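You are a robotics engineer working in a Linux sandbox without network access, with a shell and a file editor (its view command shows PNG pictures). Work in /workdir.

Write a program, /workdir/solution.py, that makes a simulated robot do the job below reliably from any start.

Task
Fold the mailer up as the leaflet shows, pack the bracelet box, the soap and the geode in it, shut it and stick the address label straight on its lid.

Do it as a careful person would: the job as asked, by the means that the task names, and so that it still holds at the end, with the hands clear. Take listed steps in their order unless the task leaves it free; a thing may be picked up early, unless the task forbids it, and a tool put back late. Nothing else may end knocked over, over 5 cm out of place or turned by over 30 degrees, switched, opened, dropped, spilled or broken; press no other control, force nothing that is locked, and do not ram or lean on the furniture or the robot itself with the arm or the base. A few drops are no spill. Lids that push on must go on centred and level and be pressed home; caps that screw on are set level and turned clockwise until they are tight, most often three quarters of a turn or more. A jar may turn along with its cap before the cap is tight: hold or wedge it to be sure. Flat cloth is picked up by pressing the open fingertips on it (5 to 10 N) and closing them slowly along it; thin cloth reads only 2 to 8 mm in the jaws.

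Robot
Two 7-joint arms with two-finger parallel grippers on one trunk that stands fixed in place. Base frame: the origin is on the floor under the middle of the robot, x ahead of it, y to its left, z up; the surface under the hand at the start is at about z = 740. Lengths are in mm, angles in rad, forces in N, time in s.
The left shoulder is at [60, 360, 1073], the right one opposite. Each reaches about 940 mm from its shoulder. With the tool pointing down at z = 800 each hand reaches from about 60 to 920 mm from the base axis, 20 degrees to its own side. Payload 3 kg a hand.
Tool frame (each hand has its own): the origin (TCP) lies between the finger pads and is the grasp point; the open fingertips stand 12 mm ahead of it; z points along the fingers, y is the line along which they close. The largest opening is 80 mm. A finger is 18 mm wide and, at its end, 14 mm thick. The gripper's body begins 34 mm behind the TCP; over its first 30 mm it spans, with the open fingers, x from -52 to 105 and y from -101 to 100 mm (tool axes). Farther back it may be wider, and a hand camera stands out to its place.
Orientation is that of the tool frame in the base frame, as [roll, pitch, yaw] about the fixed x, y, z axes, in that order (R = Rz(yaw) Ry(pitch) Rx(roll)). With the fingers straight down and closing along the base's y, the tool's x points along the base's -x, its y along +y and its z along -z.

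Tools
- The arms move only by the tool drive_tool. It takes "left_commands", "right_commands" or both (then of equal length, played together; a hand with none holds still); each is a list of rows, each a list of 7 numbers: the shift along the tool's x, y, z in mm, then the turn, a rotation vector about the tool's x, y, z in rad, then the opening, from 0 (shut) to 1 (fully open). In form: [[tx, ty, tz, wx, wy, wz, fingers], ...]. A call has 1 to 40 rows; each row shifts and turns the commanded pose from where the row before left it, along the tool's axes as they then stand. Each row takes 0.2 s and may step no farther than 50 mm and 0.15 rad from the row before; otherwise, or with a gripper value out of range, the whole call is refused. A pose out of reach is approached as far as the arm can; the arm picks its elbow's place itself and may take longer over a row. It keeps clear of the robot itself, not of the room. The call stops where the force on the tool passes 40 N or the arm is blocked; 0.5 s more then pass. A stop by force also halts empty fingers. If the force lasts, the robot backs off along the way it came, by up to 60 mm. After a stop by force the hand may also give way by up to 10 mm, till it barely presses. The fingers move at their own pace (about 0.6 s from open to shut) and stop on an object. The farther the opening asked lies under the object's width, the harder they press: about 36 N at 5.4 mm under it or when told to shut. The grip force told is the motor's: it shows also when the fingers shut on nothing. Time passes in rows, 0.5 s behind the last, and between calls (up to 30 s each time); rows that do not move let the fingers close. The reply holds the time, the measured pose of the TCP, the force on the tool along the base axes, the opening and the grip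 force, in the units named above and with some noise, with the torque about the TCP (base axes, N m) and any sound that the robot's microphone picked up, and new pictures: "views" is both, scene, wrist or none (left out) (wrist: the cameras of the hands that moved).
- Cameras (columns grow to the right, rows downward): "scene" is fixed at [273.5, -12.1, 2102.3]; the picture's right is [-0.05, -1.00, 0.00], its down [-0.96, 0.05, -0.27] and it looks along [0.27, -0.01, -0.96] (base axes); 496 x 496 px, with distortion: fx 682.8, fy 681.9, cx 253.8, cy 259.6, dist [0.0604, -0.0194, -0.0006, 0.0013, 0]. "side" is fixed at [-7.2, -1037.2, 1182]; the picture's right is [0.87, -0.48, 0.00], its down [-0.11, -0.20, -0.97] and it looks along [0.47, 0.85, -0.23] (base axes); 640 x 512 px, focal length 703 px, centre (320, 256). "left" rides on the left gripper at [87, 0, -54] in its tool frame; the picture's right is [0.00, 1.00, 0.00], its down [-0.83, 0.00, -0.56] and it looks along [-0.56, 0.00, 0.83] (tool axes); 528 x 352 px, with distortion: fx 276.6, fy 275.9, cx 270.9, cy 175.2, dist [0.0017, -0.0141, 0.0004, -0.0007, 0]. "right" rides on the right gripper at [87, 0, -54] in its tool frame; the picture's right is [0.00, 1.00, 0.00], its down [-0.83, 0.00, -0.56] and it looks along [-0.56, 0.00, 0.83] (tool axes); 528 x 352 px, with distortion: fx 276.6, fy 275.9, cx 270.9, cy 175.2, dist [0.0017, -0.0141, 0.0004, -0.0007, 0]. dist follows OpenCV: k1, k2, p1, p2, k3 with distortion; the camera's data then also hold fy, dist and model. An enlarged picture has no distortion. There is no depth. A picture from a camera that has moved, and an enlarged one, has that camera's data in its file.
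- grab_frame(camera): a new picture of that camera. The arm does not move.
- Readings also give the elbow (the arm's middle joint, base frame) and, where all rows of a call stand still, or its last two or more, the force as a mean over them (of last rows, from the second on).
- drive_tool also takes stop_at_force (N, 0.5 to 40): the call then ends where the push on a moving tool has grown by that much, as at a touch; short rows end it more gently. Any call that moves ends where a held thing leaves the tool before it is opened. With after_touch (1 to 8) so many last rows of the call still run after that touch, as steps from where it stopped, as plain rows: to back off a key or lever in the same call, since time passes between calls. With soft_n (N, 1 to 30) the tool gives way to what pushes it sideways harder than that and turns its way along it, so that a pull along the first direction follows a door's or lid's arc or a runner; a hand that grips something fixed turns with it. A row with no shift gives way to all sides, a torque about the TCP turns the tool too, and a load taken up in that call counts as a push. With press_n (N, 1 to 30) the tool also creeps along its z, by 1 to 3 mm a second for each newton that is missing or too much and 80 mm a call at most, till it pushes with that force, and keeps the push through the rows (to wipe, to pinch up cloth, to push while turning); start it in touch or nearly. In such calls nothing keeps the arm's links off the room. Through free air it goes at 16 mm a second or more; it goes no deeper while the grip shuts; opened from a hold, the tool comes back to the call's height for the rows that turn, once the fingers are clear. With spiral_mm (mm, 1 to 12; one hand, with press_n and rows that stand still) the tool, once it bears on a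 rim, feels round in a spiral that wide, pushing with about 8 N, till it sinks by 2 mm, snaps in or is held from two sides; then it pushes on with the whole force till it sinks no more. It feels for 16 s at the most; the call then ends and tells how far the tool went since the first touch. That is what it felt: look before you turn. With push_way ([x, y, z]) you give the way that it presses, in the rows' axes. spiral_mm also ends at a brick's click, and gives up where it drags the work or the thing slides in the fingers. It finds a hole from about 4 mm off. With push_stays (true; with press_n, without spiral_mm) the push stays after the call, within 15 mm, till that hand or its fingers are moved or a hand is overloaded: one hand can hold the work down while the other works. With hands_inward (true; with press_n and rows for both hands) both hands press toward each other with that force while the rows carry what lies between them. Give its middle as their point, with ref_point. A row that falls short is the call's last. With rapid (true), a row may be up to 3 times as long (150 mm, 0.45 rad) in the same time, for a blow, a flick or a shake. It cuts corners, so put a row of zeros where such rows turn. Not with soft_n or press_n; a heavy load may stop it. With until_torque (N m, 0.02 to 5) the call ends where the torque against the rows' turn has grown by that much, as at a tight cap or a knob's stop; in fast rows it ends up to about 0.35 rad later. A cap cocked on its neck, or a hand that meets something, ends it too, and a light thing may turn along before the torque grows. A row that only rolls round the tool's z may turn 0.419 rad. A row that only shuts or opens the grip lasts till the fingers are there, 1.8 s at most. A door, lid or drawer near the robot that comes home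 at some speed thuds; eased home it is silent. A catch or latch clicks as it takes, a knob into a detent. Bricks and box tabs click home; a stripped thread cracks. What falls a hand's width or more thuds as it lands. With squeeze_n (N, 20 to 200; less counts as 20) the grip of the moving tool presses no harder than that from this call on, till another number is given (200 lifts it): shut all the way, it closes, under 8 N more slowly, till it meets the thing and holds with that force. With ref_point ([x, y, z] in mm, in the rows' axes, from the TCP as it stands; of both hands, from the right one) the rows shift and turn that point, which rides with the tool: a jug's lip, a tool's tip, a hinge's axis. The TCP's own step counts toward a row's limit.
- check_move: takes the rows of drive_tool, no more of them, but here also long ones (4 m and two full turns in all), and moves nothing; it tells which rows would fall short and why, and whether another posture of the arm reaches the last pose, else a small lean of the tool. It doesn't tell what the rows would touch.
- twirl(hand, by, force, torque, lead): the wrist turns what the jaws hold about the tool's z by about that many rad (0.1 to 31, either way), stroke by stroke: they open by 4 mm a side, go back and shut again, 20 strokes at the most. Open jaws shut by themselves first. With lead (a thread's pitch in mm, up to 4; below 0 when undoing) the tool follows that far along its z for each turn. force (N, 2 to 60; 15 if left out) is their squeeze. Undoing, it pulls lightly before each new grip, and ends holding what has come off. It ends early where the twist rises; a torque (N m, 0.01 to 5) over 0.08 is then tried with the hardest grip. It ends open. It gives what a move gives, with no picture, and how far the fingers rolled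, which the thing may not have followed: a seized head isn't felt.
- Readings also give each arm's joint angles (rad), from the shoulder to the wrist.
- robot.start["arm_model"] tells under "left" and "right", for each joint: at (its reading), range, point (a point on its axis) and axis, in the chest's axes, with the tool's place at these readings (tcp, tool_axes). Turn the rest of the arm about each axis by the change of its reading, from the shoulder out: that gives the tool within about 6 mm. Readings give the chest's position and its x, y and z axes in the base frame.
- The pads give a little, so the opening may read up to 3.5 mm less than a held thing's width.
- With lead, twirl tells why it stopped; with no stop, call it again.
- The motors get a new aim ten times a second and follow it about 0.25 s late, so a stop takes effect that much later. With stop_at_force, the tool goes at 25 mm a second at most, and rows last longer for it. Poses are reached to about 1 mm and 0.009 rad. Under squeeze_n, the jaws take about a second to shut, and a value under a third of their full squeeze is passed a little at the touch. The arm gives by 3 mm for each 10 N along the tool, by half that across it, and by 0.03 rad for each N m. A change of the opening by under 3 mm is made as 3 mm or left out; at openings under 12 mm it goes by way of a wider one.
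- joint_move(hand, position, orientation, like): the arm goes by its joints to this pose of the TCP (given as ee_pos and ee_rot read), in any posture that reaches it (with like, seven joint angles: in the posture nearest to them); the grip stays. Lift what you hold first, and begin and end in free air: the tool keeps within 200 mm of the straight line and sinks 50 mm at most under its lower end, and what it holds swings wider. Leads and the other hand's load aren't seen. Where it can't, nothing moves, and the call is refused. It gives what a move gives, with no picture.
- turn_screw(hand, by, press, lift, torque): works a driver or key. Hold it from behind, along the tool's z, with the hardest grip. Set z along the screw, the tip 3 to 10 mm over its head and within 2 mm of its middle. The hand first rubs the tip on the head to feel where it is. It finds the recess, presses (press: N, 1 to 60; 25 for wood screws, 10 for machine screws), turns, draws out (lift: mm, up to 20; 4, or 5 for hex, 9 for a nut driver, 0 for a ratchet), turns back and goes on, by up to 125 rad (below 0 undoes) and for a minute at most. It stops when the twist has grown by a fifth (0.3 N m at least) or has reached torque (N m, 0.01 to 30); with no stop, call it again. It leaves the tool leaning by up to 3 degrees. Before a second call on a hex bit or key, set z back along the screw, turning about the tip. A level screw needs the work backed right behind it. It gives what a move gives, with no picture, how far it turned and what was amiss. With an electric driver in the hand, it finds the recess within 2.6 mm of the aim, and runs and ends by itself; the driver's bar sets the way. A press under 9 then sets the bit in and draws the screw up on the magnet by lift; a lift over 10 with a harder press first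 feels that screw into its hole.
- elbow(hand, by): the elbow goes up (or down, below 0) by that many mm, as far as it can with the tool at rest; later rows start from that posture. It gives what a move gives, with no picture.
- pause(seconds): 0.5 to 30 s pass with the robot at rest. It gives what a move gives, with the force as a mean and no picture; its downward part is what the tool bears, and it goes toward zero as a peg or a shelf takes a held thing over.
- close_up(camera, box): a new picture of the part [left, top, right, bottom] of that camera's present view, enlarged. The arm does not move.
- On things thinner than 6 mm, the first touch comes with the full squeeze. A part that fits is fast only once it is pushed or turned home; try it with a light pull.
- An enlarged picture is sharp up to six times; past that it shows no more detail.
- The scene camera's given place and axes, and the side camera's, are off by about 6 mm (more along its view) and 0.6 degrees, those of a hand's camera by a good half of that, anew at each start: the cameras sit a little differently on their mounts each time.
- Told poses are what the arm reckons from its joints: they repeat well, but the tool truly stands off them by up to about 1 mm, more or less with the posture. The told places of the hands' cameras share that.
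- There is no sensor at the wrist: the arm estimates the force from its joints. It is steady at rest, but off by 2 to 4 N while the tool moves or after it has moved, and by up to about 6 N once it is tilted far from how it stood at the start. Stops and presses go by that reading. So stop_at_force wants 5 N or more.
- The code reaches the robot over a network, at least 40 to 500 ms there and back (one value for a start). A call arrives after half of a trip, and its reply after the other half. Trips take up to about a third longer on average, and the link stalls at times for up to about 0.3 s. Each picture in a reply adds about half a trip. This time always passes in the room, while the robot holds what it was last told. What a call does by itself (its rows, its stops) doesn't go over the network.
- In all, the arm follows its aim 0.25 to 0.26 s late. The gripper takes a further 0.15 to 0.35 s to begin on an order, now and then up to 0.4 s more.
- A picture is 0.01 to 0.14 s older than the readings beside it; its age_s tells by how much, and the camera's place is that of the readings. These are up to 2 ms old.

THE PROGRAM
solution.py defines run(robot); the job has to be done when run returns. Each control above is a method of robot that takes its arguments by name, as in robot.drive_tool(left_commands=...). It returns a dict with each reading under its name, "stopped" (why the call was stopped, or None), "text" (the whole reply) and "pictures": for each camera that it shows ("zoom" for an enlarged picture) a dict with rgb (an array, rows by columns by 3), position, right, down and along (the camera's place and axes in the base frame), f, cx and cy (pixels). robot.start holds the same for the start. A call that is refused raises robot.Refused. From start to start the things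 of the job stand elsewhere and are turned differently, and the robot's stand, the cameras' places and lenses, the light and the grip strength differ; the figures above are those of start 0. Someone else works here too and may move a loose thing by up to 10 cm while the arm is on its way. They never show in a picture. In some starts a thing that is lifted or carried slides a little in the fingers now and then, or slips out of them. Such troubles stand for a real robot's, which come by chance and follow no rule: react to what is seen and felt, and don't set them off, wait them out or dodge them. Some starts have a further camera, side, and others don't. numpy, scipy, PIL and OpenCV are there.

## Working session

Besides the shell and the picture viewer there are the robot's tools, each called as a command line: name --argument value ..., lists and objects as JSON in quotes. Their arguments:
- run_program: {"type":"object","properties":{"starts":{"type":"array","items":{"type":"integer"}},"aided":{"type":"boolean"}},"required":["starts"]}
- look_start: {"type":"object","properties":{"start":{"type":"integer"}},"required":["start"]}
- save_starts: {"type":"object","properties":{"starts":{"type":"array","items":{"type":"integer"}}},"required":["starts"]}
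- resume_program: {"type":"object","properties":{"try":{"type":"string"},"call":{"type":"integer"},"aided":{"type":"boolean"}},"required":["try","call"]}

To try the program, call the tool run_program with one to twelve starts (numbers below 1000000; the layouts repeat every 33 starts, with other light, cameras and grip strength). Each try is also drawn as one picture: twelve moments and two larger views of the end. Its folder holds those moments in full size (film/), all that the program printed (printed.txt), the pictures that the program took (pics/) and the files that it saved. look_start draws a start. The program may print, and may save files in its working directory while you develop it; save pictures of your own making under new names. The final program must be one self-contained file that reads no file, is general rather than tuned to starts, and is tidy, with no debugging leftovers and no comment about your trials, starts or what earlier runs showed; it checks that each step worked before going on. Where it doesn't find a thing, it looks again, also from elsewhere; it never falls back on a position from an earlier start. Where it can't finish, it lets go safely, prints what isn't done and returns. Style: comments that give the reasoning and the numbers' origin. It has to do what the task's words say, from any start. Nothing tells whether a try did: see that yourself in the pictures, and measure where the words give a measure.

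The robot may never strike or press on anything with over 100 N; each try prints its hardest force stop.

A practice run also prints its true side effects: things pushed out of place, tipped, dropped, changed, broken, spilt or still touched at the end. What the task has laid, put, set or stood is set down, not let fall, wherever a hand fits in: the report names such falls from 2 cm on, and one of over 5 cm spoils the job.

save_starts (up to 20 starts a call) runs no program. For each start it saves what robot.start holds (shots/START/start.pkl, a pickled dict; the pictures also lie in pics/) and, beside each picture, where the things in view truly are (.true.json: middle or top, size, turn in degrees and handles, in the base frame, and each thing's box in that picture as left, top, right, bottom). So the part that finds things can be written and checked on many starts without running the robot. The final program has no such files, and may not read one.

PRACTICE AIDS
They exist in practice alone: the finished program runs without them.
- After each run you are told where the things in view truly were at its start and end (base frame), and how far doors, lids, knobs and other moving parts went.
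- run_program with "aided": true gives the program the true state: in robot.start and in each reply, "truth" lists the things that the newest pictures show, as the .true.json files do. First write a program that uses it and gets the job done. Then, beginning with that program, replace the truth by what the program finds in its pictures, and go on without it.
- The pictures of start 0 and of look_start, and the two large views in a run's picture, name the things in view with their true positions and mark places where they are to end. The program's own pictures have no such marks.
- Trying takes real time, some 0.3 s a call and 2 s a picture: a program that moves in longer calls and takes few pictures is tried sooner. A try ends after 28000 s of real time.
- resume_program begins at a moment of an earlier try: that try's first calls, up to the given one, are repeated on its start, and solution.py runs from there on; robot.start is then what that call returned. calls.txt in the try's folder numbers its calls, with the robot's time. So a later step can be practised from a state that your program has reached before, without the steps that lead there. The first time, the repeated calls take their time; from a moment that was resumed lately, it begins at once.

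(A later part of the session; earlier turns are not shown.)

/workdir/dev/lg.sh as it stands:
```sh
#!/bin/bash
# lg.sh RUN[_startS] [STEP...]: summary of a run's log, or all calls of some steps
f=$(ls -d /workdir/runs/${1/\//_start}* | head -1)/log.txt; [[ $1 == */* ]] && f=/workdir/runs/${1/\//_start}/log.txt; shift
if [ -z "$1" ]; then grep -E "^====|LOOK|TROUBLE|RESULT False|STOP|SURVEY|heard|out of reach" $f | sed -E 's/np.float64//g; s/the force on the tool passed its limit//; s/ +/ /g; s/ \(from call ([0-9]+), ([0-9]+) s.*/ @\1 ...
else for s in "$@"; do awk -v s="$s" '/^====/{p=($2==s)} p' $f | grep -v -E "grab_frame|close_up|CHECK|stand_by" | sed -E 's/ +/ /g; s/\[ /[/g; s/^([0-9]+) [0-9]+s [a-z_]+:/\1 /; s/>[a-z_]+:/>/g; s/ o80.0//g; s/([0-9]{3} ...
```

```bash
cd /workdir && sed -n 200,560p src/e_steps.py
```

```text
            arms.move({'left': path}, 5, stop_at_force=TOUCH)
        except Knock:
            if arms.pose('left')[2, 3] > path[-1][2, 3] + 10:
                raise
        arms.load['left'] = self.carried = None
        arms.grip('left', arms.opening('left') + 8)
        arms.move({'left': raised(arms.aim['left'], above - arms.aim['left'][2, 3])})

    def park(self):
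        """Sets the carried good down out of the way, turned so that the hand can take it again with its camera toward the robot."""
        (name, held), arms = self.carried, self.arms
        spot = parking_place(self.room, name, arms.pose('left')[:2, 3], self.in_use)
        yaws = (0, 180) if PACKING[name][3] else (90, -90)
        place = min((flat(*spot, yaw) for yaw in yaws), key=lambda frame: (frame @ np.linalg.inv(held))[:2, 0] @ unit(-45))
        arms.travel({'left': raised(place @ np.linalg.inv(held), 40)})
        self.room.goods[name] = moved(place, self.slid_by())
        self.put([raised(place @ np.linalg.inv(held), 1)])

    def clear_ground(self, attempt):
        """Moves the goods that lie on the blank, in the way of the folding or at the end of the arm's reach."""
        room = self.room
        self.in_use = ground_in_use(room, plan_slides(room, room.mailer, self.places['walls'], False), self.places)
        for name in sorted(GOODS, key=lambda name: -room.goods[name][1, 3] if name in room.goods else -1e4):
            if name not in room.goods:
                self.seek_good(name)
            place = room.goods[name][:2, 3]
            cell = tuple(np.rint((place - room.GRID[0, 0, :2]) / room.CELL).astype(int))
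            if self.in_use[cell] < np.hypot(*GOODS[name][:2]) / 2 + 12 or np.linalg.norm(place - SHOULDER['left']) > 765:
                self.take(name, False)
                self.park()
        self.look()
        return True

    def lies_well(self, name, good):
        """Whether a good is in the box and clear of where the lid's wings and tuck flap come down."""
        short, long, _ = GOODS[name]
        outline = [[short / 2 * cos(a), long / 2 * sin(a), 0] for a in range(0, 360, 15)] if name == 'geode' else [
            [s * short / 2, t * long / 2, 0] for s in SIDE for t in SIDE]
        u, v, _ = apply(np.linalg.inv(self.frame()) @ good, outline).T
        return np.abs(u).max() < 81 and v.min() > -50 and v.max() < 60

    def pack(self, name):
        """The bracelet box goes on the left, the soap behind on the right and the geode in front of it."""
        room, arms = self.room, self.arms
        u, v, z, lengthwise = PACKING[name]
        self.stand_by(right=SIDE_VIEW)
        if name not in room.goods:
            self.seek_good(name)
        if self.lies_well(name, room.goods[name]):
            del room.goods[name]
            return True
        self.take(name, True)
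        self.look(['right'])
        M = self.frame()
        # Each comes down 4 mm nearer the front than it is to lie, clear of the wall or good behind it.
        path = [M @ tip([u, v - back, z], down(-90, -90, PACKING_LEAN)) for back in (4 * lengthwise, 0)]
        arms.travel({'left': raised(path[0], 70)})
        slid = self.slid_by()
        if np.linalg.norm(slid) > 12:
            raise Trouble(f'the {name} has slid too far in the fingers')
        arms.move({'left': raised(moved(path[0], -slid), 70)})
        self.put([moved(P, -slid) for P in path])
        if name == 'bracelet box':
            # With a finger on its left it could not be set near the wall, so it is pushed there.
            beside, there = (M @ tip([middle + GOODS[name][0] / 2 + 14, v, 17.5], down(-90)) for middle in (u + 7, -45))
            arms.travel({'left': raised(beside, 60)}, {'left': 0.})
            arms.move({'left': beside}, 5, stop_at_force=TOUCH)
            arms.move({'left': there}, 4)
            arms.move({'left': [moved(there, 5 * M[:3, 0]), raised(there, 60)]})
        arms.travel({'left': M @ tip([u, v + 25, 200], down(-90))}, {'left': 80.})
        good = measure_good(self.view('left'), name, apply(M, [u, v, 0])[:2], TABLE + CARD)
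        if good is None:
            raise Trouble(f'the {name} is not seen in the box')
        if not self.lies_well(name, good):
            room.goods[name] = good
        return name not in room.goods

    # ------------------------------------------------------------ the flat blank

    def slide_blank(self, attempt):
        """Slides the blank between the two hands until its lid lies to the left.

        Only so can the arms reach under the front wall and the lid, each from its own side."""
        room, arms = self.room, self.arms
        for _ in range(5):
            if self.is_at('walls', 10, 4):
                return True
            pair, stop = plan_slides(room, room.mailer, self.places['walls'])[0]
            M = self.frame()
            apart = {hand: M @ P for hand, P in squeezing(pair, -9).items()}
            arms.travel({hand: raised(P, 28) for hand, P in apart.items()}, SQUEEZE_JAWS)
            higher = arms.feel({hand: apart[hand] for hand, point in zip(apart, pair) if apply(M, [*point, 0])[0] > room.edge + 15})
            if max(higher.values(), default=0) > 2.2:
                raise Trouble('a finger came down on the card')

            def squeeze(frames, push, z=1.1):
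                return {hand: [raised(frame @ P, z + higher.get(hand, .5)) for frame in frames]
                        for hand, P in squeezing(pair, push).items()}
            arms.move(squeeze([M], -9))
            arms.move(squeeze([M], 2.5), 3)                 # about 4 N from each side
            frames = between(room.mailer, stop, int(abs(wrap(stop['yaw'] - room.mailer['yaw'])) / 3) + 2)
            self.expect(stop)
            arms.move(squeeze(frames, 2.5), 12)
            arms.move(squeeze(frames[-1:], -7), 4)
            arms.move(squeeze(frames[-1:], -7, 28))
            self.look()
        return False

    # ------------------------------------------------------------ front and back wall

    def hold(self, hand, place, depth, opening=80., pull=0.):
        """Presses the mailer on the table with about 2.3 N for each mm of depth, and pulls along v with 2 N for each mm.

        The table's friction bears only 9 N, so the pull takes up half of the push that is to come."""
        self.arms.travel({hand: raised(place, 28)}, {hand: opening})
        self.arms.land({hand: place}, depth)
        if pull:
            self.arms.move({hand: moved(self.arms.aim[hand], pull * self.frame()[:3, 1])}, 1.5)

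    def ease(self, hand, dz):
        """Aims a hand that presses at where it stands, `dz` higher."""
        self.arms.move({hand: raised(moved(self.arms.aim[hand], self.arms.give(hand)), dz)}, 4)

    def let_go(self, hand):
        self.ease(hand, 1)
        self.arms.move({hand: raised(self.arms.aim[hand], 26)})

    def lift_edge(self, hand, crease, way, length, attempt):
        """No finger gets under flat card. So one presses on the cut edge and carries it up by friction,
        along the panel's own arc, to 46 degrees. The panel then stays some 20 degrees up."""
        arms, M = self.arms, self.frame()

        def at(angle, push):
            return M @ at_edge(crease, way, length, angle, push)
        arms.travel({hand: raised(at(0, -7), 28)}, {hand: 80.})
        M = raised(M, arms.feel({hand: raised(at(0, -7), -.6)})[hand] - .2)
        arms.move({hand: at(0, -7)})
        outward = way * M[:3, 1]
        for push in (3.5, 5, 6.5):
            arms.move({hand: at(0, push)}, 1.5)
            if arms.give(hand) @ outward > 1.5:
                break
        M = moved(M, outward * (arms.give(hand) @ outward - push))      # the edge is where the finger stopped
        push = min(4.2 + .5 * attempt, 5.2)                            # 9 N or more
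        arms.move({hand: [at(angle, push) for angle in (0, 3, 7, 12, 18, 24, 30, 36, 41, 46 + 2 * attempt)]})
        arms.pause(2)
        arms.move({hand: [at(38, push), at(30, push), at(28, -10), raised(at(28, -14), 20)]})

    def fold_front(self, attempt):
        arms, M = self.arms, self.frame()
        self.hold('left', M @ holding(10, 1, 23), 11, pull=-2)
        if self.angle('front') < 14:
            self.lift_edge('right', -54, -1, WALL_LENGTH, attempt)
            self.expect({'front': 20.})
            self.look(['right'], held=True)
        if self.angle('front') >= 14:
            first = max(17., self.angle('front') - 10)
            arms.travel({'right': raised(M @ under_front(first, 26, 8, 74), 15)}, {'right': 80.})
            arms.move({'right': M @ under_front(first, 26, 8, 72)}, 5)
            self.expect({'front': 81.})
            arms.move({'right': [M @ under_front(angle, ramp(angle, 20, 26, 60, 35, 130, 40), ramp(angle, 20, 8, 140, 12))
                                 for angle in np.linspace(first + 3, 140, 17)]})
            arms.pause(5)
            arms.move({'right': [M @ under_front(angle, 35, 10) for angle in (130, 115, 100, 85, 70)] + [M @ under_front(62, 35, 0, 80)]})
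        self.let_go('left')
        self.look()
        return self.angle('front') > 72

    def curl_tuck(self, attempt):
        """Raises the far end of the lid so that fingers get under it on their way to the back wall."""
        self.hold('right', self.frame() @ holding(155, -1, 22), 12, pull=2)
        self.lift_edge('left', 215.5, 1, TUCK_LENGTH, attempt)
        self.expect({'tuck': 23.})
        self.let_go('right')
        self.look()
        return self.angle('tuck') > 16

    def fold_back(self, attempt):
        """Lifts the lid until the back wall's crease has taken a set, then pushes on the back wall itself.

        A finger that slides across a crease catches in it, so it lets go and starts again in between."""
        arms, M = self.arms, self.frame()

        def push(*points):
            arms.move({'left': [M @ under_back(*point) for point in points]}, 12)
        self.hold('right', M @ holding(-28, -1, 18), 12, pull=2)
        if self.angle('back') < 33:
            if self.angle('back') < 12:
                arms.travel({'left': M @ underneath(287, 32, 1, 24)}, {'left': 80.})
                arms.move({'left': [M @ underneath(v, z, 1, 24) for v, z in ((276, 20), (273, 10), (260, 10))]}, 6)
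            else:
                arms.travel({'left': M @ under_back(self.angle('back') - 6, 250)}, {'left': 80.})
            angles = [angle for angle in (5, 8, 12, 18, 24, *range(32, 89, 7)) if angle > self.angle('back') - 8]
            self.expect({'back': 42., 'lid': 0., 'tuck': 22.})
            push(*((angle, ramp(angle, 5, 205, 12, 198, 30, 189, 60, 182)) for angle in angles))
            arms.pause(4)
            push(*((angle, 182) for angle in (78, 66, 54, 42, 32)), (26, 240))
            self.look(['left'], held=True)
        if self.angle('back') >= 33:
            first = min(self.angle('back') - 9, 45)
            arms.travel({'left': M @ under_back(first, 235)}, {'left': 80.})
            self.expect({'back': 74., 'lid': -22., 'tuck': 22.})
            push(*((angle, 125) for angle in np.linspace(first, 82, 8)), (84, 100, 45), (84, 72, 45), (92, 62, 45),
                 (100, 54, 45), (108, 52, 45), (116, 51, 45), (124, 50, 45), (131, 49, 42), (136, 48, 40))
            arms.pause(5)
            push(*((angle, 48, 42) for angle in (128, 115, 100, 85, 70)), (50, 70, 42), (30, 125), (22, 230))
        self.let_go('right')
        self.look()
        return self.angle('back') > 62 and self.angle('front') > 70

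    def move_box(self, place):
        """Takes the front wall as a handle and draws the box to a work place, its lid away from the robot."""
        room, arms = self.room, self.arms
        if self.is_at(place, 25, 8):
            return True
        handle = tip([25, -54, 36], down(180))
        arms.travel({'right': raised(self.frame() @ handle, 50)}, {'right': 60.})
        arms.move({'right': self.frame() @ handle}, 8)
        arms.grip('right', 0., squeeze_n=30)
        if arms.opening('right') < 1:
            raise Trouble('the front wall is not in the jaws')
        start, goal = room.mailer, self.places[place]
        self.expect(goal)
        turns = np.linspace(start['yaw'], goal['yaw'], int(abs(start['yaw'] - goal['yaw']) / 3) + 2)
        arms.move({'right': [flat(goal['x'], goal['y'], yaw) @ handle for yaw in turns]}, 12)
        arms.grip('right', 60.)       # wide: a finger that rubbed the wall on its way up would tip the box onto its lid
        arms.move({'right': raised(arms.aim['right'], 50)})
        self.look()
        return self.is_at(place, 25, 8)

    # ------------------------------------------------------------ ears and side walls

    def fold_ears(self, s):
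        """One hand holds the far side flap down, the other sweeps the two ears in."""
        arms, M, hand = self.arms, self.frame(), HAND_ON[s]
        ears = {t: SIDE[s] + name for t, name in EARS.items()}
        self.hold(opposite(hand), M @ tip([-s * 178, 0, CARD], down(90 + 90 * s)), 11)
        for t, name in ears.items():
            if self.angle(name) > 72:
                continue
            first = max(0., self.angle(name) - 15)
            start = M @ at_ear(s, t, first, 16 if t > 0 else 8)
            arms.travel({hand: moved(start, s * 25 * M[:3, 0]) if t > 0 else raised(start, 40)}, {hand: 0.})
            arms.move({hand: start})
            self.expect({name: 82. if t > 0 else 88.})
            arms.move({hand: [M @ at_ear(s, t, angle) for angle in np.linspace(first, 140, 11)]})
            arms.pause(5)
            arms.move({hand: [M @ at_ear(s, t, angle) for angle in (125, 110, 95, 80, 65)]})
            arms.move({hand: moved(arms.aim[hand], s * 40 * M[:3, 0] + [0, 0, 60])})
        self.let_go(opposite(hand))
        self.look()
        return all(self.angle(name) > 72 for name in ears.values())

    def raise_flaps(self, attempt):
        """Lifts both side flaps by their tips at once, so that the two pushes cancel.

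        The first lift only curls the tips up; the second takes them with the fingers' flat sides."""
        arms, M = self.arms, self.frame()
        shift = dict.fromkeys(HANDS, np.zeros(3))

        def both(points, step=10.):
            arms.move({HAND_ON[s]: [moved(M @ beside_flap(s, *point), shift[HAND_ON[s]]) for point in points] for s in SIDE}, step)

        def by_edge(angle, push):
            return 93 + (120.2 - push) * cos(angle) + .9 * sin(angle), 1.5 + (120.2 - push) * sin(angle) - .9 * cos(angle)

        def by_side(angle):
            return (93 + ramp(angle, 2, 118, 15, 116.5, 40, 117, 90, 118) * cos(angle) + 1.5 * sin(angle),
                    118 * sin(angle) - ramp(angle, 2, 3.5, 40, 4, 70, 4.5))
        arms.travel({HAND_ON[s]: M @ beside_flap(s, 222, 28) for s in SIDE}, dict.fromkeys(HANDS, 80.))
        higher = arms.feel({HAND_ON[s]: M @ beside_flap(s, 222, 0) for s in SIDE})
        shift = {hand: np.array([0, 0, higher[hand] - .2]) for hand in HANDS}
        both([by_edge(0, -8)])
        both([by_edge(0, 3)], 2)
        for s in SIDE:                  # the tips are where the fingers stopped
            give = arms.give(HAND_ON[s]) @ M[:3, 0] * s
            shift[HAND_ON[s]] += s * M[:3, 0] * np.clip(give - 3 - .5 * attempt, -2.5, 1.5)
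        self.expect({SIDE[s] + name: angle for s in SIDE for name, angle in (('outer', 33.), ('top', 10.), ('inner', 4.))})
        both([by_edge(angle, 3) for angle in (0, 2, 5, 9, 14, 19)])
        arms.pause(1)
        both([by_edge(14, 3), by_edge(9, 3), by_edge(6, -8), (222, 8)])
        both([(222, .6)], 1.5)
        both([(211, .6)], 2)
        both([by_side(angle) for angle in (4, 7, 11, 15, 20, 25, 30, 36, 42, 48, 54, 61, 68, 75)], 15)
        arms.pause(3)
        both([by_side(angle) for angle in (65, 55, 45, 38)] + [(215, 62), (230, 80)], 15)
        self.look()
        return all(self.flap_height(s) > 50 for s in SIDE)

    def flap_height(self, s):
        return past_flap_tip(*(self.angle(SIDE[s] + name) for name in ('outer', 'top', 'inner')), 0, 0)[1]

    def draw_ears(self, s):
        """Presses a fingertip on the top corner of each ear on one side and draws the two together.

        That stands front and back wall square, which they don't by themselves, and holds the box."""
        arms, M, hand = self.arms, self.frame(), HAND_ON[s]
        frames = panel_frames({**self.room.mailer, 'x': 0., 'y': 0., 'yaw': 0.})
        back, front = (apply(frames[SIDE[s] + name], [s * EAR_CORNER[0], t * EAR_CORNER[1], CARD / 2]) for t, name in EARS.items())
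        u, v, z = (back + front) / 2 - [0, 0, TABLE]
        start = np.array([v, z, np.clip(back[1] - front[1] - 14, 44, 80)])
        square = np.array([0, 55, 44])                  # the corners of square walls lie 55 high and 59 apart
        self.hold(hand, M @ on_side(s, abs(u), v, z), 5, start[2])
        pressed = arms.aim[hand][:3, 3] - (M @ on_side(s, abs(u), v, z))[:3, 3]
        for share in (.25, .5, .75, 1):
            v, z, opening = start + share * (square - start)
            arms.move({hand: moved(M @ on_side(s, abs(u), v, z), (1 + share) * pressed)}, 1.5, {hand: opening})
        self.expect({'front': 86., 'back': 86.})

    def roll_side(self, s):
        """Stands a side wall up, rolls its inner wall over the ears and presses the tabs into their slots."""
        arms, M, hand, v = self.arms, self.frame(), HAND_ON[s], -8
        names = [SIDE[s] + name for name in ('outer', 'top', 'inner')]
        folds = [self.angle(name) for name in names]

        def flap(*folds, lean=20):
            return M @ beside_flap(s, *past_flap_tip(*folds, lean), lean, v=v)

        def astride(u, z):
            return M @ tip([s * u, v, z], down(-90))
        self.stand_by(**{hand: SIDE_VIEW})
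        if self.side_stands(-s):
            self.hold(opposite(hand), M @ on_side(-s, 89, -28, WALL_TOP), 10, 0.)
        else:
            self.draw_ears(-s)          # the wall's top only passes the ears of square walls
        if sum(folds[1:]) < 70:
            entry = flap(folds[0] - 6, *folds[1:], 18, lean=15)
            arms.travel({hand: moved(entry, s * 30 * M[:3, 0])})
            arms.move({hand: entry})
            arms.move({hand: [flap(*point) for point in (
                (35, 10, 4, 18), (45, 13, 5, 18), (53, 16, 6, 18), (60, 18, 6, 18), (68, 20, 7, 17), (75, 22, 7, 17), (83, 24, 8, 16),
                (90, 26, 8, 16), (91, 33, 10, 15), (91, 42, 13, 15), (91, 47, 15, 14), (91, 53, 20, 14)) if point[0] > folds[0]]}, 12)
        else:                           # it was rolled before and has sprung open
            over = M @ beside_flap(s, 48, 70, 24, v=v)
            arms.travel({hand: over @ pose([0, 0, -60])})
            arms.move({hand: over}, 6)
        self.expect(dict(zip(names, (90., 90., 90.))))
        self.before = {**self.room.mailer, **dict(zip(names, (52., 46., 58.)))}
        # As the jaws narrow, the outer finger comes in beside the wall and the inner one folds the flap down.
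        for opening in (60., 48., 38.):
            arms.move({hand: M @ beside_flap(s, 48, 70, 24, opening, v)}, 5, {hand: opening})
        arms.move({hand: [M @ beside_flap(s, u, z, lean, 38, v) for u, z, lean in ((45, 55, 12), (44, 40, 0), (44, 18, 0))]}, 4)
        self.ease(opposite(hand), -1.5)         # the jaws centre the box, which would jolt a hand that pressed on it
        arms.move({hand: astride(84, 18)}, 8, {hand: 26.})
        palm, home = astride(89.5, WALL_TOP - PALM), False
        for _ in range(5):
            # The tabs scrape over the base on their way to the slots. That takes a firm squeeze, or several.
            arms.move({hand: astride(89.5, 18)}, 8, {hand: 0.}, squeeze_n=75)
            arms.pause(.5)
            if arms.opening(hand) < 11:         # outer wall, ear and inner wall are 10 mm together
                arms.grip(hand, 0., squeeze_n=20)
                arms.land({hand: palm}, 9)      # the fingers drag the tabs into the slots' mouths ...
                arms.grip(hand, 13.5)
                arms.move({hand: raised(arms.aim[hand], -2)}, 1)        # ... and the palm presses them home
                home = arms.pose(hand)[2, 3] - palm[2, 3] < 1.2
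                arms.move({hand: astride(89.5, 18)}, 4)
            if home:
                break
            arms.grip(hand, 26.)
        arms.grip(hand, 80.)                # wide, or a wall that springs open would be lifted along
        arms.move({hand: astride(89.5, 95)})
```

```bash
cd /workdir && W=170 dev/lg.sh 082/11 6 | tail -12; W=170 dev/lg.sh 082/18 6 7 8 | tail -75; sed -n 560,811p src/e_steps.py; cat src/f_run.py
```

```text
==== 6 turn the box (from call 204, 321 s, real 357 s)
206 1570 travel 15 |r [590 6.5 837.4] F[-1 0 0] o60.1 e107
207 1571 move 7 |r [591 5.8 788.5] F[-1 -1 0] o60.1 e108
208 1572 grip 1 |r [591 5.8 788.6] F[0 -1 -1] o2.6
209 1578 move 40 |r [511 152 788.8] F[0 -3 1] o2.6 e-79
210 1578 move 1 |r [510 155 789 ] F[-1 -1 3] o2.6
211 1579 grip 1 |r [510 154 787.7] F[-2 0 0] o59.7
212 1580 move 5 |r [509 155 838.5] F[0 -1 -1] o59.7
 LOOK x=555 y=180 yaw=-89 F=77 B=61 L=-15 T=16 [0.5s 0.99]
 RESULT True
==== 6 turn the box (from call 267, 440 s, real 475 s)
269 1570 travel 15 |r [549 17. 838.3] F[-2 1 0] o59.9 e-166f
270 1570 travel joint_move |r [549 17.2 838.3] F[-2 0 -1] o59.9 e-162f
271 1570 travel joint_move |r [550 16.9 838.4] F[-2 0 1] o59.9 e-115f
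272 1570 travel joint_move |r [549 17. 838.4] F[-2 1 0] o59.9 e-87f
273 1571 move 7 |r [551 17.5 787.8] F[-2 -1 0] o59.9 e-114f
274 1572 grip 1 |r [550 17. 788.1] F[-3 0 -1] o3.0
275 1578 move 36 |r [421 56.4 788.6] F[-1 1 0] o3.0 e-167f
276 1579 grip 1 |r [420 56.7 787.8] F[-1 0 -1] o59.7
277 1580 move 5 |r [420 56.1 838.1] F[-1 0 0] o59.7
 LOOK x=475 y=81 yaw=-90 F=80 B=65 L=-20 T=14 [0.5s 0.99]
 RESULT True
==== 7 fold the right ears (from call 282, 471 s, real 517 s)
284 1590>1468 travel 13 |l [475 259 783.1] F[-2 -1 -1] o79.7 e-67
285 1590>1468 travel joint_move |l [475 258 782.9] F[-2 -2 -1] o79.7 e-28
286 1590>1468 travel joint_move |l [475 259 783.1] F[-2 -1 -1] o79.7 e1
287 1590>1468 travel joint_move |l [475 259 782.7] F[-2 0 -1] o79.7 e30
288 1590>1468 travel joint_move |l [475 259 783.1] F[-2 -1 -1] o79.7 e61
289 1590>1468 travel joint_move |l [475 259 782.7] F[-2 -2 -2] o79.7 e99
290 1590>1469 land 3 |l [476 258 759.3] F[-1 -3 0] o79.7
291 1590>1469 land 11 |l [475 258 755.1] F[0 -1 30] o79.4 e105
293 1596 travel 16 |r [565 -80.4 783.1] F[-1 2 0] o0.0 e181
294 1597 move 3 |r [567 -54.8 783.7] F[-2 2 -1] o0.0
295 1599 move 22 |r [491 7.4 773.4] F[-2 -1 0] o0.0 e-78
296 1600 pause pause |l [475 258 755.1] F[1 -1 30] o79.4 e105 |r [491 7.4 773.4] F[-2 -1 0] o0.0 e-78
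297 1601 move 10 |r [501 -44.8 783.1] F[-1 2 -2] o0.0 e90
298 1602 move 8 |r [501 -84.9 842.5] F[-3 2 -1] o0.0 e93
300 1596 travel 17 |r [393 -49.7 824.3] F[-2 1 0] o0.0 e54
301 1597 move 4 |r [392 -48.7 784.5] F[-2 0 0] o0.0
302 1599 move 18 |r [453 7.2 782.4] F[-2 -1 2] o0.0 e60
303 1600 pause pause |l [476 259 755.3] F[1 2 29] o79.1 e103 |r [453 7.2 782.4] F[-2 -1 2] o0.0 e60
304 1601 move 10 |r [442 -42.3 783.3] F[-2 3 -1] o0.0 e65
305 1602 move 8 |r [442 -81.7 843.7] F[-2 0 -1] o0.0 e48
306 1603>1478>1475 move 4 |l [476 258 756.5] F[-2 0 -1] o79.7
307 1603>1479 move 3 |l [476 258 783.2] F[-1 -1 -1] o79.7
 LOOK x=485 y=82 yaw=-87 F=80 B=68 L=-20 T=14 rbe=83(+3.4) rfe=88(+83.7) [0.6s 0.99]
 RESULT True
==== 8 fold the left ears (from call 323, 550 s, real 612 s)
325 1590>1468 travel 11 |r [492 -94.9 782.6] F[-2 2 1] o79.9 e-123
326 1590>1468 travel joint_move |r [492 -95.2 782.1] F[-3 1 -1] o79.9 e-94
327 1590>1468 travel joint_move |r [491 -95.2 782.7] F[-1 0 -2] o79.9 e-55
328 1590>1468 travel joint_move |r [492 -95.4 782.2] F[-2 0 -1] o79.9 e-19
329 1590>1468 travel joint_move |r [492 -94.9 782.2] F[-1 2 -2] o79.9 e20
330 1590>1468 travel joint_move |r [492 -94.8 782.6] F[-1 1 0] o79.9 e58
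331 1590>1468 travel joint_move |r [492 -95. 782.8] F[-1 1 0] o79.9 e99
332 1590>1469 land 3 |r [492 -95.4 759.2] F[-2 0 -1] o79.9
333 1590>1469 land 11 |r [492 -95.5 755.2] F[-4 -2 27] o79.9 e102
335 1596 travel 16 |l [569 246 783.6] F[-1 -2 -1] o0.0 e221f
336 1597 move 3 |l [570 221 783.4] F[-1 -2 -1] o0.0
337 1599 move 22 |l [497 155 773 ] F[-1 1 0] o0.0 e304f
338 1600 pause pause |l [497 155 772.9] F[-1 1 0] o0.0 e304f |r [492 -95.4 755.2] F[-4 -2 27] o79.9 e102
339 1601 move 10 |l [505 209 782.5] F[-1 -2 -1] o0.0 e313f
340 1602 move 8 |l [503 248 842.4] F[-1 0 -1] o0.0 e300f
342 1596 travel 17 |l [396 209 824.5] F[-2 -2 -2] o0.0 e273f
343 1597 move 4 |l [397 208 783.9] F[-1 -1 -1] o0.0
344 1599 move 18 |l [458 154 781.4] F[-4 -2 0] o0.0 e281f
345 1600 pause pause |l [458 154 781.4] F[-4 -2 0] o0.0 e281f |r [492 -97.3 755.1] F[-3 -6 28] o79.4 e101
346 1601 move 10 |l [448 204 782.4] F[-2 0 -2] o0.0 e281f
347 1602 move 8 |l [446 244 842.6] F[-2 -2 -2] o0.0 e272f
348 1603>1478>1475 move 4 |r [491 -96.3 755.6] F[-3 0 0] o79.9
349 1603>1479 move 3 |r [491 -96.6 781.9] F[-1 0 -1] o79.9
 LOOK x=503 y=76(-0.9) yaw=-93 F=80 B=67 L=-19 T=14 lbe=84(+3.3) lfe=88(+79.4) rbe=87(+6.9) rfe=88(+85.8) [0.9s 0.99]
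 RESULT True
        arms.move({hand: astride(89.5, 95)})
        self.let_go(opposite(hand))
        self.look()
        return home and self.side_stands(s)

    def side_stands(self, s):
        return self.angle(SIDE[s] + 'outer') > 83 and self.angle(SIDE[s] + 'top') + self.angle(SIDE[s] + 'inner') > 150

    def press_side(self, s):
        """Presses a wall's top with about 25 N. It is home where the fingers sink to the wall's height."""
        arms, hand = self.arms, HAND_ON[s]
        top = self.frame() @ tip([s * 88, 0, 62], down(-90, -90, 8))
        arms.travel({hand: raised(top, 25)}, {hand: 0.})
        arms.land({hand: top}, 12)
        home = arms.pose(hand)[2, 3] - top[2, 3] < 1.5
        self.let_go(hand)
        return home

    def seat_sides(self, attempt):
        home = []
        for s in (1, -1):
            home.append(self.press_side(s))
            self.stand_by(**{HAND_ON[s]: SIDE_VIEW})
        self.room.mailer.update({SIDE[s] + name: angle for s in SIDE for name, angle in (
            ('outer', 90.), ('top', 93.), ('inner', 87.), ('front ear', 90.), ('back ear', 90.))}, front=90., back=90.)
        self.loose = {'lid', 'tuck'}
        self.look()
        return all(home)

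    # ------------------------------------------------------------ the lid

    def fold_tuck(self, attempt):
        """Presses the tuck flap's edge toward the lid's crease. The push goes down into the box, so it needs no holding."""
        self.look()
        arms, M = self.arms, self.frame()
        chord = LID_LENGTH * unit(0) + TUCK_LENGTH * unit(self.angle('tuck'))
        length, slope = np.linalg.norm(chord), 90 + self.angle('lid') + bearing(chord)

        def at(angle, distance):
            return M @ tip([0, *(LID_CREASE + distance * unit(angle))], down(180))
        arms.travel({'left': at(slope, length + 25)}, {'left': 0.})
        arms.move({'left': at(slope, length + 4)}, 8)
        arms.move({'left': at(slope, length - 4)}, 2)
        self.expect({'tuck': 91., 'lid': -22.})
        arms.move({'left': [at(ramp(distance, 100, 92, length, slope), distance) for distance in np.linspace(length - 4, 75, 20)]}, 4)
        arms.pause(5)
        arms.move({'left': at(92, 150)})
        self.look()
        return self.angle('tuck') > 80

    def fold_wing(self, s):
        """One hand stands the lid upright and presses on its top edge, the other sweeps the wing in."""
        arms, M, hand = self.arms, self.frame(), HAND_ON[s]
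        other, name, slope = opposite(hand), SIDE[s] + 'wing', 90 + self.angle('lid')

        def on_nose(angle, dz):
            return raised(M @ tip([0, *(LID_CREASE + 105.5 * unit(angle))], down(-90)), dz)
        self.hold(other, on_nose(slope, 0), 2)
        arms.move({other: [on_nose(angle, -3) for angle in np.linspace(slope, 88, 5)]}, 8)
        arms.move({other: on_nose(88, -9)}, 2)
        self.expect({'lid': -2.})
        first = max(0., self.angle(name) - 15)
        arms.travel({hand: moved(M @ at_wing(s, first, 15), s * 40 * M[:3, 0])}, {hand: 0.})
        self.expect({name: 89.})
        arms.move({hand: [M @ at_wing(s, first, 15)] + [M @ at_wing(s, angle) for angle in np.linspace(first, 153, 13)]})
        arms.pause(5)
        arms.move({hand: [M @ at_wing(s, angle) for angle in (140, 120, 100, 80)] + [moved(M @ at_wing(s, 80), s * 50 * M[:3, 0])]}, 12)
        self.let_go(other)
        self.expect({'lid': -13.})
        self.look()
        return self.angle(name) > 80

    def lower_lid(self, attempt):
        """Draws the lid forward with a fingertip pressed on its top edge: a level push would slide the box."""
        arms, M, rise = self.arms, self.frame(), 90 - self.angle('lid')

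        def on_nose(angle, gap):        # with the rear one of the open fingers
            return M @ tip([0, *(LID_CREASE + (105.5 + gap) * unit(180 - angle) - [47, 0])], down(180))
        arms.travel({'left': raised(on_nose(rise, 0), 28)}, {'left': 80.})
        arms.land({'left': on_nose(rise, 0)}, 3)
        self.expect({'lid': 30.})
        arms.move({'left': [on_nose(angle, ramp(angle, 54, -1, 75, -3)) for angle in np.linspace(rise, 35, 11)]}, 8)
        arms.pause(4)
        arms.move({'left': [on_nose(angle, -1) for angle in (42, 50, 58, 66)] + [on_nose(70, 10), raised(on_nose(70, 10), 20)]}, 8)
        self.look()
        return self.angle('lid') > 15

    def shut_lid(self, attempt):
        """With one finger on the lid and one on the tuck flap, bends the flap in so that it passes the front wall."""
        arms, M = self.arms, self.frame()
        rise, tuck = 94 - self.angle('lid'), self.angle('tuck')
        if rise > 20:
            start = M @ astride_nose(max(rise, 48), tuck, 45)[0]
            arms.travel({'left': start @ pose([0, 0, -45])}, {'left': 45.})
            arms.move({'left': start})
            self.expect({'lid': 90., 'tuck': 90.})
            arms.move({'left': [M @ astride_nose(angle, tuck, 45)[0] for angle in np.linspace(max(rise, 48), 46, 4)]}, 6)
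            for rises, tuck in (((42,), 100), ((37, 32, 27, 22, 17), 115)):
                opening = astride_nose(30, tuck)[1]
                arms.move({'left': [M @ astride_nose(angle, tuck)[0] for angle in rises]}, 3, {'left': opening})
            lean = np.degrees(np.arccos(-arms.aim['left'][2, 2]))
            arms.move({'left': [M @ astride_nose(angle, tuck, opening, tilt)[0]
                                 for angle, tilt in ((15, .7 * lean), (13, .3 * lean), (11, 0), (8, -8))]}, 3)
            arms.move({'left': M @ astride_nose(-6, tuck, opening, -8)[0]}, 2)
        else:
            self.expect({'lid': 90.})
            self.hold('left', M @ tip([0, -25, LID_TOP], down(180)), 6, 0.)
        arms.pause(5)
        self.let_go('left')
        self.look()
        return self.is_shut()

    def is_shut(self):
        return self.angle('lid') > 86 and min(self.angle(name) for name in ('tuck', 'left wing', 'right wing')) > 80

    # ------------------------------------------------------------ the label

    def seek_label(self):
        room = self.room
        for turn, elevation, distance in ((200, 68, 240), (240, 62, 300), (170, 70, 380)):
            self.arms.travel({'right': camera_pose('right', room.label[:3, 3], bearing(room.label[:, 0]) + turn, elevation, distance)}, {'right': 80.})
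            view = self.view('right')
            label = find_label(view)
            if label is not None:
                finer = find_label(view, label[:2, 3], 80)
                return label if finer is None else finer
        return None

    def peel_label(self, attempt):
        """Pinches the corner that stands out of the feeder, from the right, and peels the label up."""
        room, arms = self.room, self.arms
        label = self.seek_label()
        if label is None:
            raise Trouble('the label is not seen on the feeder')
        room.label = label

        self.skew = next((skew for skew in range(0, 40, 5) if reach_left('right', label @ at_label(skew, 55, 14)) > 15), 40)

        def at(back, z):
            return label @ at_label(self.skew, back, z)
        arms.travel({'right': at(55, 14)}, {'right': 24.})
        arms.move({'right': [at(32, 5), at(-2, 3)]}, 6)
        arms.move({'right': at(-1, 7)}, 2, {'right': 14.})
        arms.move({'right': at(0, 10)}, 2, {'right': 0.}, squeeze_n=20)
        arms.move({'right': [at(4, 18), at(8, 30)]}, 3)
        arms.move({'right': [at(14, 45), at(20, 60), at(25, 80), at(30, 110)]}, 5)
        arms.load['right'] = np.array([[-19, 0, 35, 28], [-19, 0, 68, 30]], float)
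        if find_label(self.view('scene', label[:3, 3]), label[:2, 3], 80) is None:
            return True
        arms.load['right'] = None
        return False

    def on_lid(self, hand, u, v=LABEL_PLACE[1]):
        """The edge of closed fingertips on the shut lid, each hand leant to its own side."""
        side = 180 if hand == 'left' else 0
        return self.frame() @ tip([u, v, LID_TOP], down(side, side, 45 if hand == 'left' else 25), x=8)

    def lay_label(self, attempt):
        """The glue would pull the lid up and drag the box, so the left hand holds the lid and then the label."""
        arms, M = self.arms, self.frame()

        def at(*place):
            return M @ laying_label(self.skew, *place)
        self.hold('left', self.on_lid('left', -72), 5, 0.)
        arms.travel({'right': raised(at(52), 28)})
        arms.move({'right': at(52)}, 6)
        arms.load['right'] = None
        arms.move({'right': [at(height) for height in (47, 42, 36, 30, 24, 18)]}, 2.5)
        pin = self.on_lid('left', *(LABEL_PLACE + [-32, 20 * sin(self.skew)]))
        arms.move({'left': [raised(self.on_lid('left', -72), 12), raised(pin, 12)]}, 8)
        arms.land({'left': pin}, 5)
        arms.move({'right': at(20)}, 2, {'right': 13.})
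        arms.move({'right': at(20, 30)}, 1.5)
        arms.move({'right': at(55, 60)})
        self.let_go('left')
        return True

    def smooth_label(self, attempt):
        """Wipes the label down from its fixed end, in lanes as wide as the closed fingers."""
        arms = self.arms
        self.look()
        self.hold('left', self.on_lid('left', -72), 8, 0.)
        for v in LABEL_PLACE[1] + np.array([0, -13, 13]):
            start, end = (self.on_lid('right', LABEL_PLACE[0] + u, v) for u in (-41, 47))
            arms.travel({'right': raised(start, 15)}, {'right': 0.})
            higher = arms.feel({'right': start})['right']
            arms.move({'right': raised(end, higher - 2.5)}, 5)
            arms.move({'right': raised(end, 15)}, 5)
        self.let_go('left')
        views = self.look()
        points = plane(self.frame()[:2, 3], 90, .5, TABLE + LID_TOP)
        for view in views:
            for _, yaw, _, _ in white_patches(view, points, 1.):
                return self.is_shut() and abs(wrap(yaw + 90 - self.room.mailer['yaw'], -90, 180)) < 5
        return False

    # ------------------------------------------------------------ the order of the steps

    def steps(self):
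        """What is to be done, at which work place, how, and in how many tries at most."""
        return [
            ('find the things', None, self.survey, 3),
            ('clear the ground', None, self.clear_ground, 6),
            ('slide the blank into place', None, self.slide_blank, 6),
            ('fold the front wall', 'walls', self.fold_front, 5),
            ('raise the end of the lid', 'walls', self.curl_tuck, 5),
            ('fold the back wall', 'walls', self.fold_back, 4),
            ('turn the box', None, lambda attempt: self.move_box('sides'), 3),
            ('fold the right ears', 'sides', lambda attempt: self.fold_ears(1), 4),
            ('fold the left ears', 'sides', lambda attempt: self.fold_ears(-1), 4),
            ('raise the side flaps', 'sides', self.raise_flaps, 5),
            ('roll the right wall', 'sides', lambda attempt: self.roll_side(1), 3),
            ('roll the left wall', 'sides', lambda attempt: self.roll_side(-1), 3),
            ('press the side walls home', None, self.seat_sides, 3),
            ('draw the box to the middle', None, lambda attempt: self.move_box('lid'), 3),
            *((f'pack the {name}', 'lid', lambda attempt, name=name: self.pack(name), 5) for name in PACKING),
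            ('fold the tuck flap', 'lid', self.fold_tuck, 4),
            ('fold the left wing', 'lid', lambda attempt: self.fold_wing(-1), 3),
            ('fold the right wing', 'lid', lambda attempt: self.fold_wing(1), 3),
            ('lower the lid', None, self.lower_lid, 3),
            ('shut the lid', None, self.shut_lid, 4),
            ('peel the label off', None, self.peel_label, 4),
            ('lay the label on the lid', None, self.lay_label, 2),
            ('smooth the label down', None, self.smooth_label, 2)]

    def recover(self):
        """Gets the hands clear, puts down what is carried and finds the mailer again."""
        arms = self.arms
        if self.carried and arms.opening('left') < GOODS[self.carried[0]][0] - 8:
            self.room.goods.pop(self.carried[0], None)
            arms.load['left'] = self.carried = None
        arms.withdraw()
        if self.carried:
            self.park()
        if self.places:
            self.look()

    def attempt(self, what, place, step, tries):
        for attempt in range(tries):
            try:
                if place and not self.is_at(place, 35, 12):
                    self.slide_blank(attempt) if self.angle('front') < 45 else self.move_box(place)
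                if step(attempt):
                    return True
                print(f'{what}: not right yet')
            except Trouble as trouble:
                print(f'{what}: {trouble}')
                try:
                    self.recover()
                except Trouble as further:
                    print(f'{what}: {further}')
        return False
def run(robot):
    job = Job(robot)
    steps = job.steps()
    for index, step in enumerate(steps):
        if not job.attempt(*step):
            job.arms.withdraw()
            print('Not done:', ', '.join(what for what, *_ in steps[index:]))
            return
    print('Done: the mailer is folded, packed, shut and labelled.')
```

```bash
cd /workdir && ls -d runs/07[0]* runs/082* 2>/dev/null || ls | head -50; for r in 070/3 070/18; do W=170 dev/lg.sh $r 7 8 | grep -E "LOOK|===="; done; f=$(ls -d */070_start3 2>/dev/null || ls -d 070_start3); echo $f; grep -n -A14 "^def at_ear" $f/solution.py; grep -n -A26 "def fold_ears" $f/solution.py
```

```text
runs/070_start11
runs/070_start14
runs/070_start18
runs/070_start3
runs/082_start11
runs/082_start18
==== 7 fold the right ears (from call 216, 352 s, real 329 s)
 LOOK x=528 y=33 yaw=-88 F=71 B=69 L=-21 T=14 rbe=86(+5.2) rfe=90 [0.7s 0.99]
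==== 8 fold the left ears (from call 241, 409 s, real 386 s)
 LOOK x=530 y=34 yaw=-88 F=75 B=68 L=-20 T=14 lbe=85(+2.8) lfe=92(+6.5) rbe=85(+4.6) rfe=88 [0.7s 0.99]
==== 7 fold the right ears (from call 219, 374 s, real 343 s)
 LOOK x=533 y=186 yaw=-86 F=69 B=69 L=-23 T=15 rbe=83(+2.9) rfe=92 [0.6s 0.99]
==== 8 fold the left ears (from call 244, 433 s, real 404 s)
 LOOK x=571 y=178 yaw=-98 F=55 B=68 L=-22 T=15 lbe=48(-33.3) lfe=-2 rbe=83(+3.0) rfe=95(+3.5) [0.9s 0.99]
 LOOK x=515 y=181 yaw=-91 F=71 B=67 L=-22 T=15 lbe=68(-13.4) lfe=-2 rbe=83(+3.6) rfe=96(+4.0) [1.0s 0.99]
 LOOK x=517 y=182 yaw=-92 F=67 B=67 L=-22 T=15 lbe=86(+4.3) lfe=92(+8.4) rbe=83(+2.8) rfe=94 [0.7s 0.99]
runs/070_start3
900:def at_ear(s, t, angle, gap=0.):
901-    """Closed fingers behind an ear (s: side, t: 1 back, -1 front). Behind a back ear they dodge the lid's wing."""
902-    if t > 0:
903-        camera, lean_to, lean, z, offset = (np.interp(angle, (0, 45, 90, 135), values) for values in (
904-            (-45, -60, -75, -90), (-25, -30, -50, -70), (40, 38, 25, 25), (34, 34, 30, 22), (21, 16, 16, 15)))
905-    else:
906-        camera, lean_to, lean, z, offset = -90, 0, 12, ramp(angle, 0, 33, 135, 30), ramp(angle, 0, 15, 45, 17, 135, 15)
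907-    if s < 0:
908-        camera, lean_to = 180 - camera, 180 - lean_to
909-    point = np.array([90, 54 + .14 * z]) + 38 * unit(-angle) + (offset + gap) * unit(90 - angle)
910-    return tip([s * point[0], t * point[1], z], down(camera, lean_to, lean))
911-
912-
913-def beside_flap(s, u, z, lean=0., opening=80., v=0.):
914-    """The inward finger's outer edge at (u, z) on side s, the hand leant outward."""
1537:    def fold_ears(self, s):
1538-        arms, M, hand = self.arms, self.frame(), HAND_ON[s]
1539-        ears = {t: SIDE[s] + name for t, name in ((1, 'back ear'), (-1, 'front ear'))}
1540-        self.hold(opposite(hand), M @ tip([-s * 178, 0, CARD], down(90 + 90 * s)), 10, 70.)
1541-        for t, name in ears.items():
1542-            if self.angle(name) > 68:
1543-                continue
1544-            first = max(0., self.angle(name) - 15)
1545-            start = M @ at_ear(s, t, first, 16 if t > 0 else 8)
1546-            arms.travel({hand: moved(start, s * 25 * M[:3, 0]) if t > 0 else raised(start, 40)}, {hand: 0.})
1547-            arms.move({hand: start})
1548-            self.expect({name: 82. if t > 0 else 90.})
1549-            arms.move({hand: [M @ at_ear(s, t, angle) for angle in np.linspace(first, 140, 11)]})
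1550-            arms.pause(5)
1551-            arms.move({hand: [M @ at_ear(s, t, angle) for angle in (125, 110, 95, 80, 65)]})
1552-            arms.move({hand: moved(arms.aim[hand], s * 40 * M[:3, 0] + [0, 0, 60])})
1553-        self.let_go(opposite(hand))
1554-        self.look()
1555-        return all(self.angle(name) > 68 for name in ears.values())
1556-
1557-    def raise_flaps(self, attempt):
1558-        """Lifts both side flaps by their tips at once, so that the two pushes cancel.
1559-
1560-        The first lift only curls the tips up; the second takes them with the fingers' flat sides."""
1561-        arms, M = self.arms, self.frame()
1562-        shift = dict.fromkeys(HANDS, np.zeros(3))
1563-
```

```bash
cd /workdir && cat dev/lg.sh dev/sq.sh dev/build.py; cat dev/wrap*.py 2>/dev/null | head -200; ls dev
```

```text
#!/bin/bash
# lg.sh RUN[_startS] [STEP...]: summary of a run's log, or all calls of some steps
f=$(ls -d /workdir/runs/${1/\//_start}* | head -1)/log.txt; [[ $1 == */* ]] && f=/workdir/runs/${1/\//_start}/log.txt; shift
if [ -z "$1" ]; then grep -E "^====|LOOK|TROUBLE|RESULT False|STOP|SURVEY|heard|out of reach" $f | sed -E 's/np.float64//g; s/the force on the tool passed its limit//; s/ +/ /g; s/ \(from call ([0-9]+), ([0-9]+) s.*/ @\1 \2s/; s/lbe=90 lfe=90 //; s/rbe=90 rfe=90 //; s/lo=90 lt=93[^ ]* li=87[^ ]* //; s/ro=90 rt=93[^ ]* ri=87[^ ]* //; s/F=90 B=90 //; s/\[[0-9.]+s /[/' | cut -c1-${W:-230}
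else for s in "$@"; do awk -v s="$s" '/^====/{p=($2==s)} p' $f | grep -v -E "grab_frame|close_up|CHECK|stand_by" | sed -E 's/ +/ /g; s/\[ /[/g; s/^([0-9]+) [0-9]+s [a-z_]+:/\1 /; s/>[a-z_]+:/>/g; s/ o80.0//g; s/([0-9]{3})\.[0-9]? /\1 /g' | cut -c1-${W:-200}; done; fi
#!/bin/bash
# sq.sh RUN/START STEP: compact trace: each call with the truth entries that changed
W=400 dev/lg.sh $1 $2 | python3 -c "
import sys,re
last={}
for l in sys.stdin:
    l=l.rstrip()
    m=re.match(r'\d+ true (.*)',l)
    if m:
        d=dict(x.split('=') for x in m.group(1).split() if '=' in x)
        print(' =>',*[k+'='+v for k,v in d.items() if abs(float(v)-float(last.get(k,0)))>(.5 if k in('x','y') else 1.5) and not last.update({k:v})],end='')
    else:
        l=re.sub(r'; the commanded.*|stopped in row|the force on the tool passed its limit|\(the readings.*','',l)
        print('\n'+l[:${W:-150}],end='')
print()"
"""build.py [final] | [run=NNN step=K] [last=K] [tries=N] [trace=a,b]"""
import sys,glob,pickle,base64
src=''.join(open(f).read()+'\n' for f in sorted(glob.glob('/workdir/src/[a-f]_*.py')))
import re
src=re.sub(r'\n{4,}','\n\n\n',src).rstrip()+'\n'
if 'final' not in sys.argv:
    a=dict(x.split('=') for x in sys.argv[1:])
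    state,first='',0
    if 'run' in a:
        d="/workdir/runs/"+a["run"].replace("/","_start") if "/" in a["run"] else glob.glob("/workdir/runs/"+a["run"]+"_*")[0]
        raw=open(f"{d}/state_{a['step']}.pkl",'rb').read(); first=pickle.loads(raw)['call']; state=base64.b64encode(raw).decode()
        print('resume',d.split('/')[-1],first)
    src+=f"\nFIRST_CALL={first}\nSHIFT={a.get('shift',0)}\nLAST_STEP={a.get('last',99)}\nMAX_TRIES={a.get('tries',9)}\nTRACE={[t for t in a.get('trace','').split(',') if t]}\nSPLIT={[t for t in a.get('split','').split(',') if t]}\nSTATE={state!r}\nARM_MODEL={pickle.load(open('/workdir/shots/0/start.pkl','rb'))['arm_model']!r}\n"+open('/workdir/dev/z_dev.py').read()+('\n'+open('/workdir/dev/'+a['exp']+'.py').read() if 'exp' in a else '')
compile(src,'solution.py','exec')
open('/workdir/solution.py','w').write(src)
build.py
dry.py
dryall.sh
ed.py
geo.py
lay.py
lg.sh
lib0.py
mont.py
old
plan_test.py
sq.sh
tr.sh
tv.py
u.py
x1.py
x2.py
x3.py
z_dev.py
```

```bash
cd /workdir && ls runs | tail -22 | tr '\n' ' '; for r in runs/07[2-7]*; do echo "== $r"; grep -E "^====|LOOK" $r/log.txt | grep -A3 -i "ear" | cut -c1-200 | head -14; done; f=$(ls -d runs/076* | head -1); grep -n -A32 "def fold_ear" $f/solution.py; grep -n -A10 "def at_ear\|def on_ear\|def ear_" $f/solution.py
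```

```text
066_start6 067_start6 068_start6 069_start14 069_start3 070_start11 070_start14 070_start18 070_start3 071_start11 072_start14 073_start18 074_start3 075_start3 076_start11 077_start11 078_start3 079_start3 080_start18 081_start18 082_start11 082_start18 == runs/072_start14
== runs/073_start18
== runs/074_start3
== runs/075_start3
== runs/076_start11
== runs/077_start11
```

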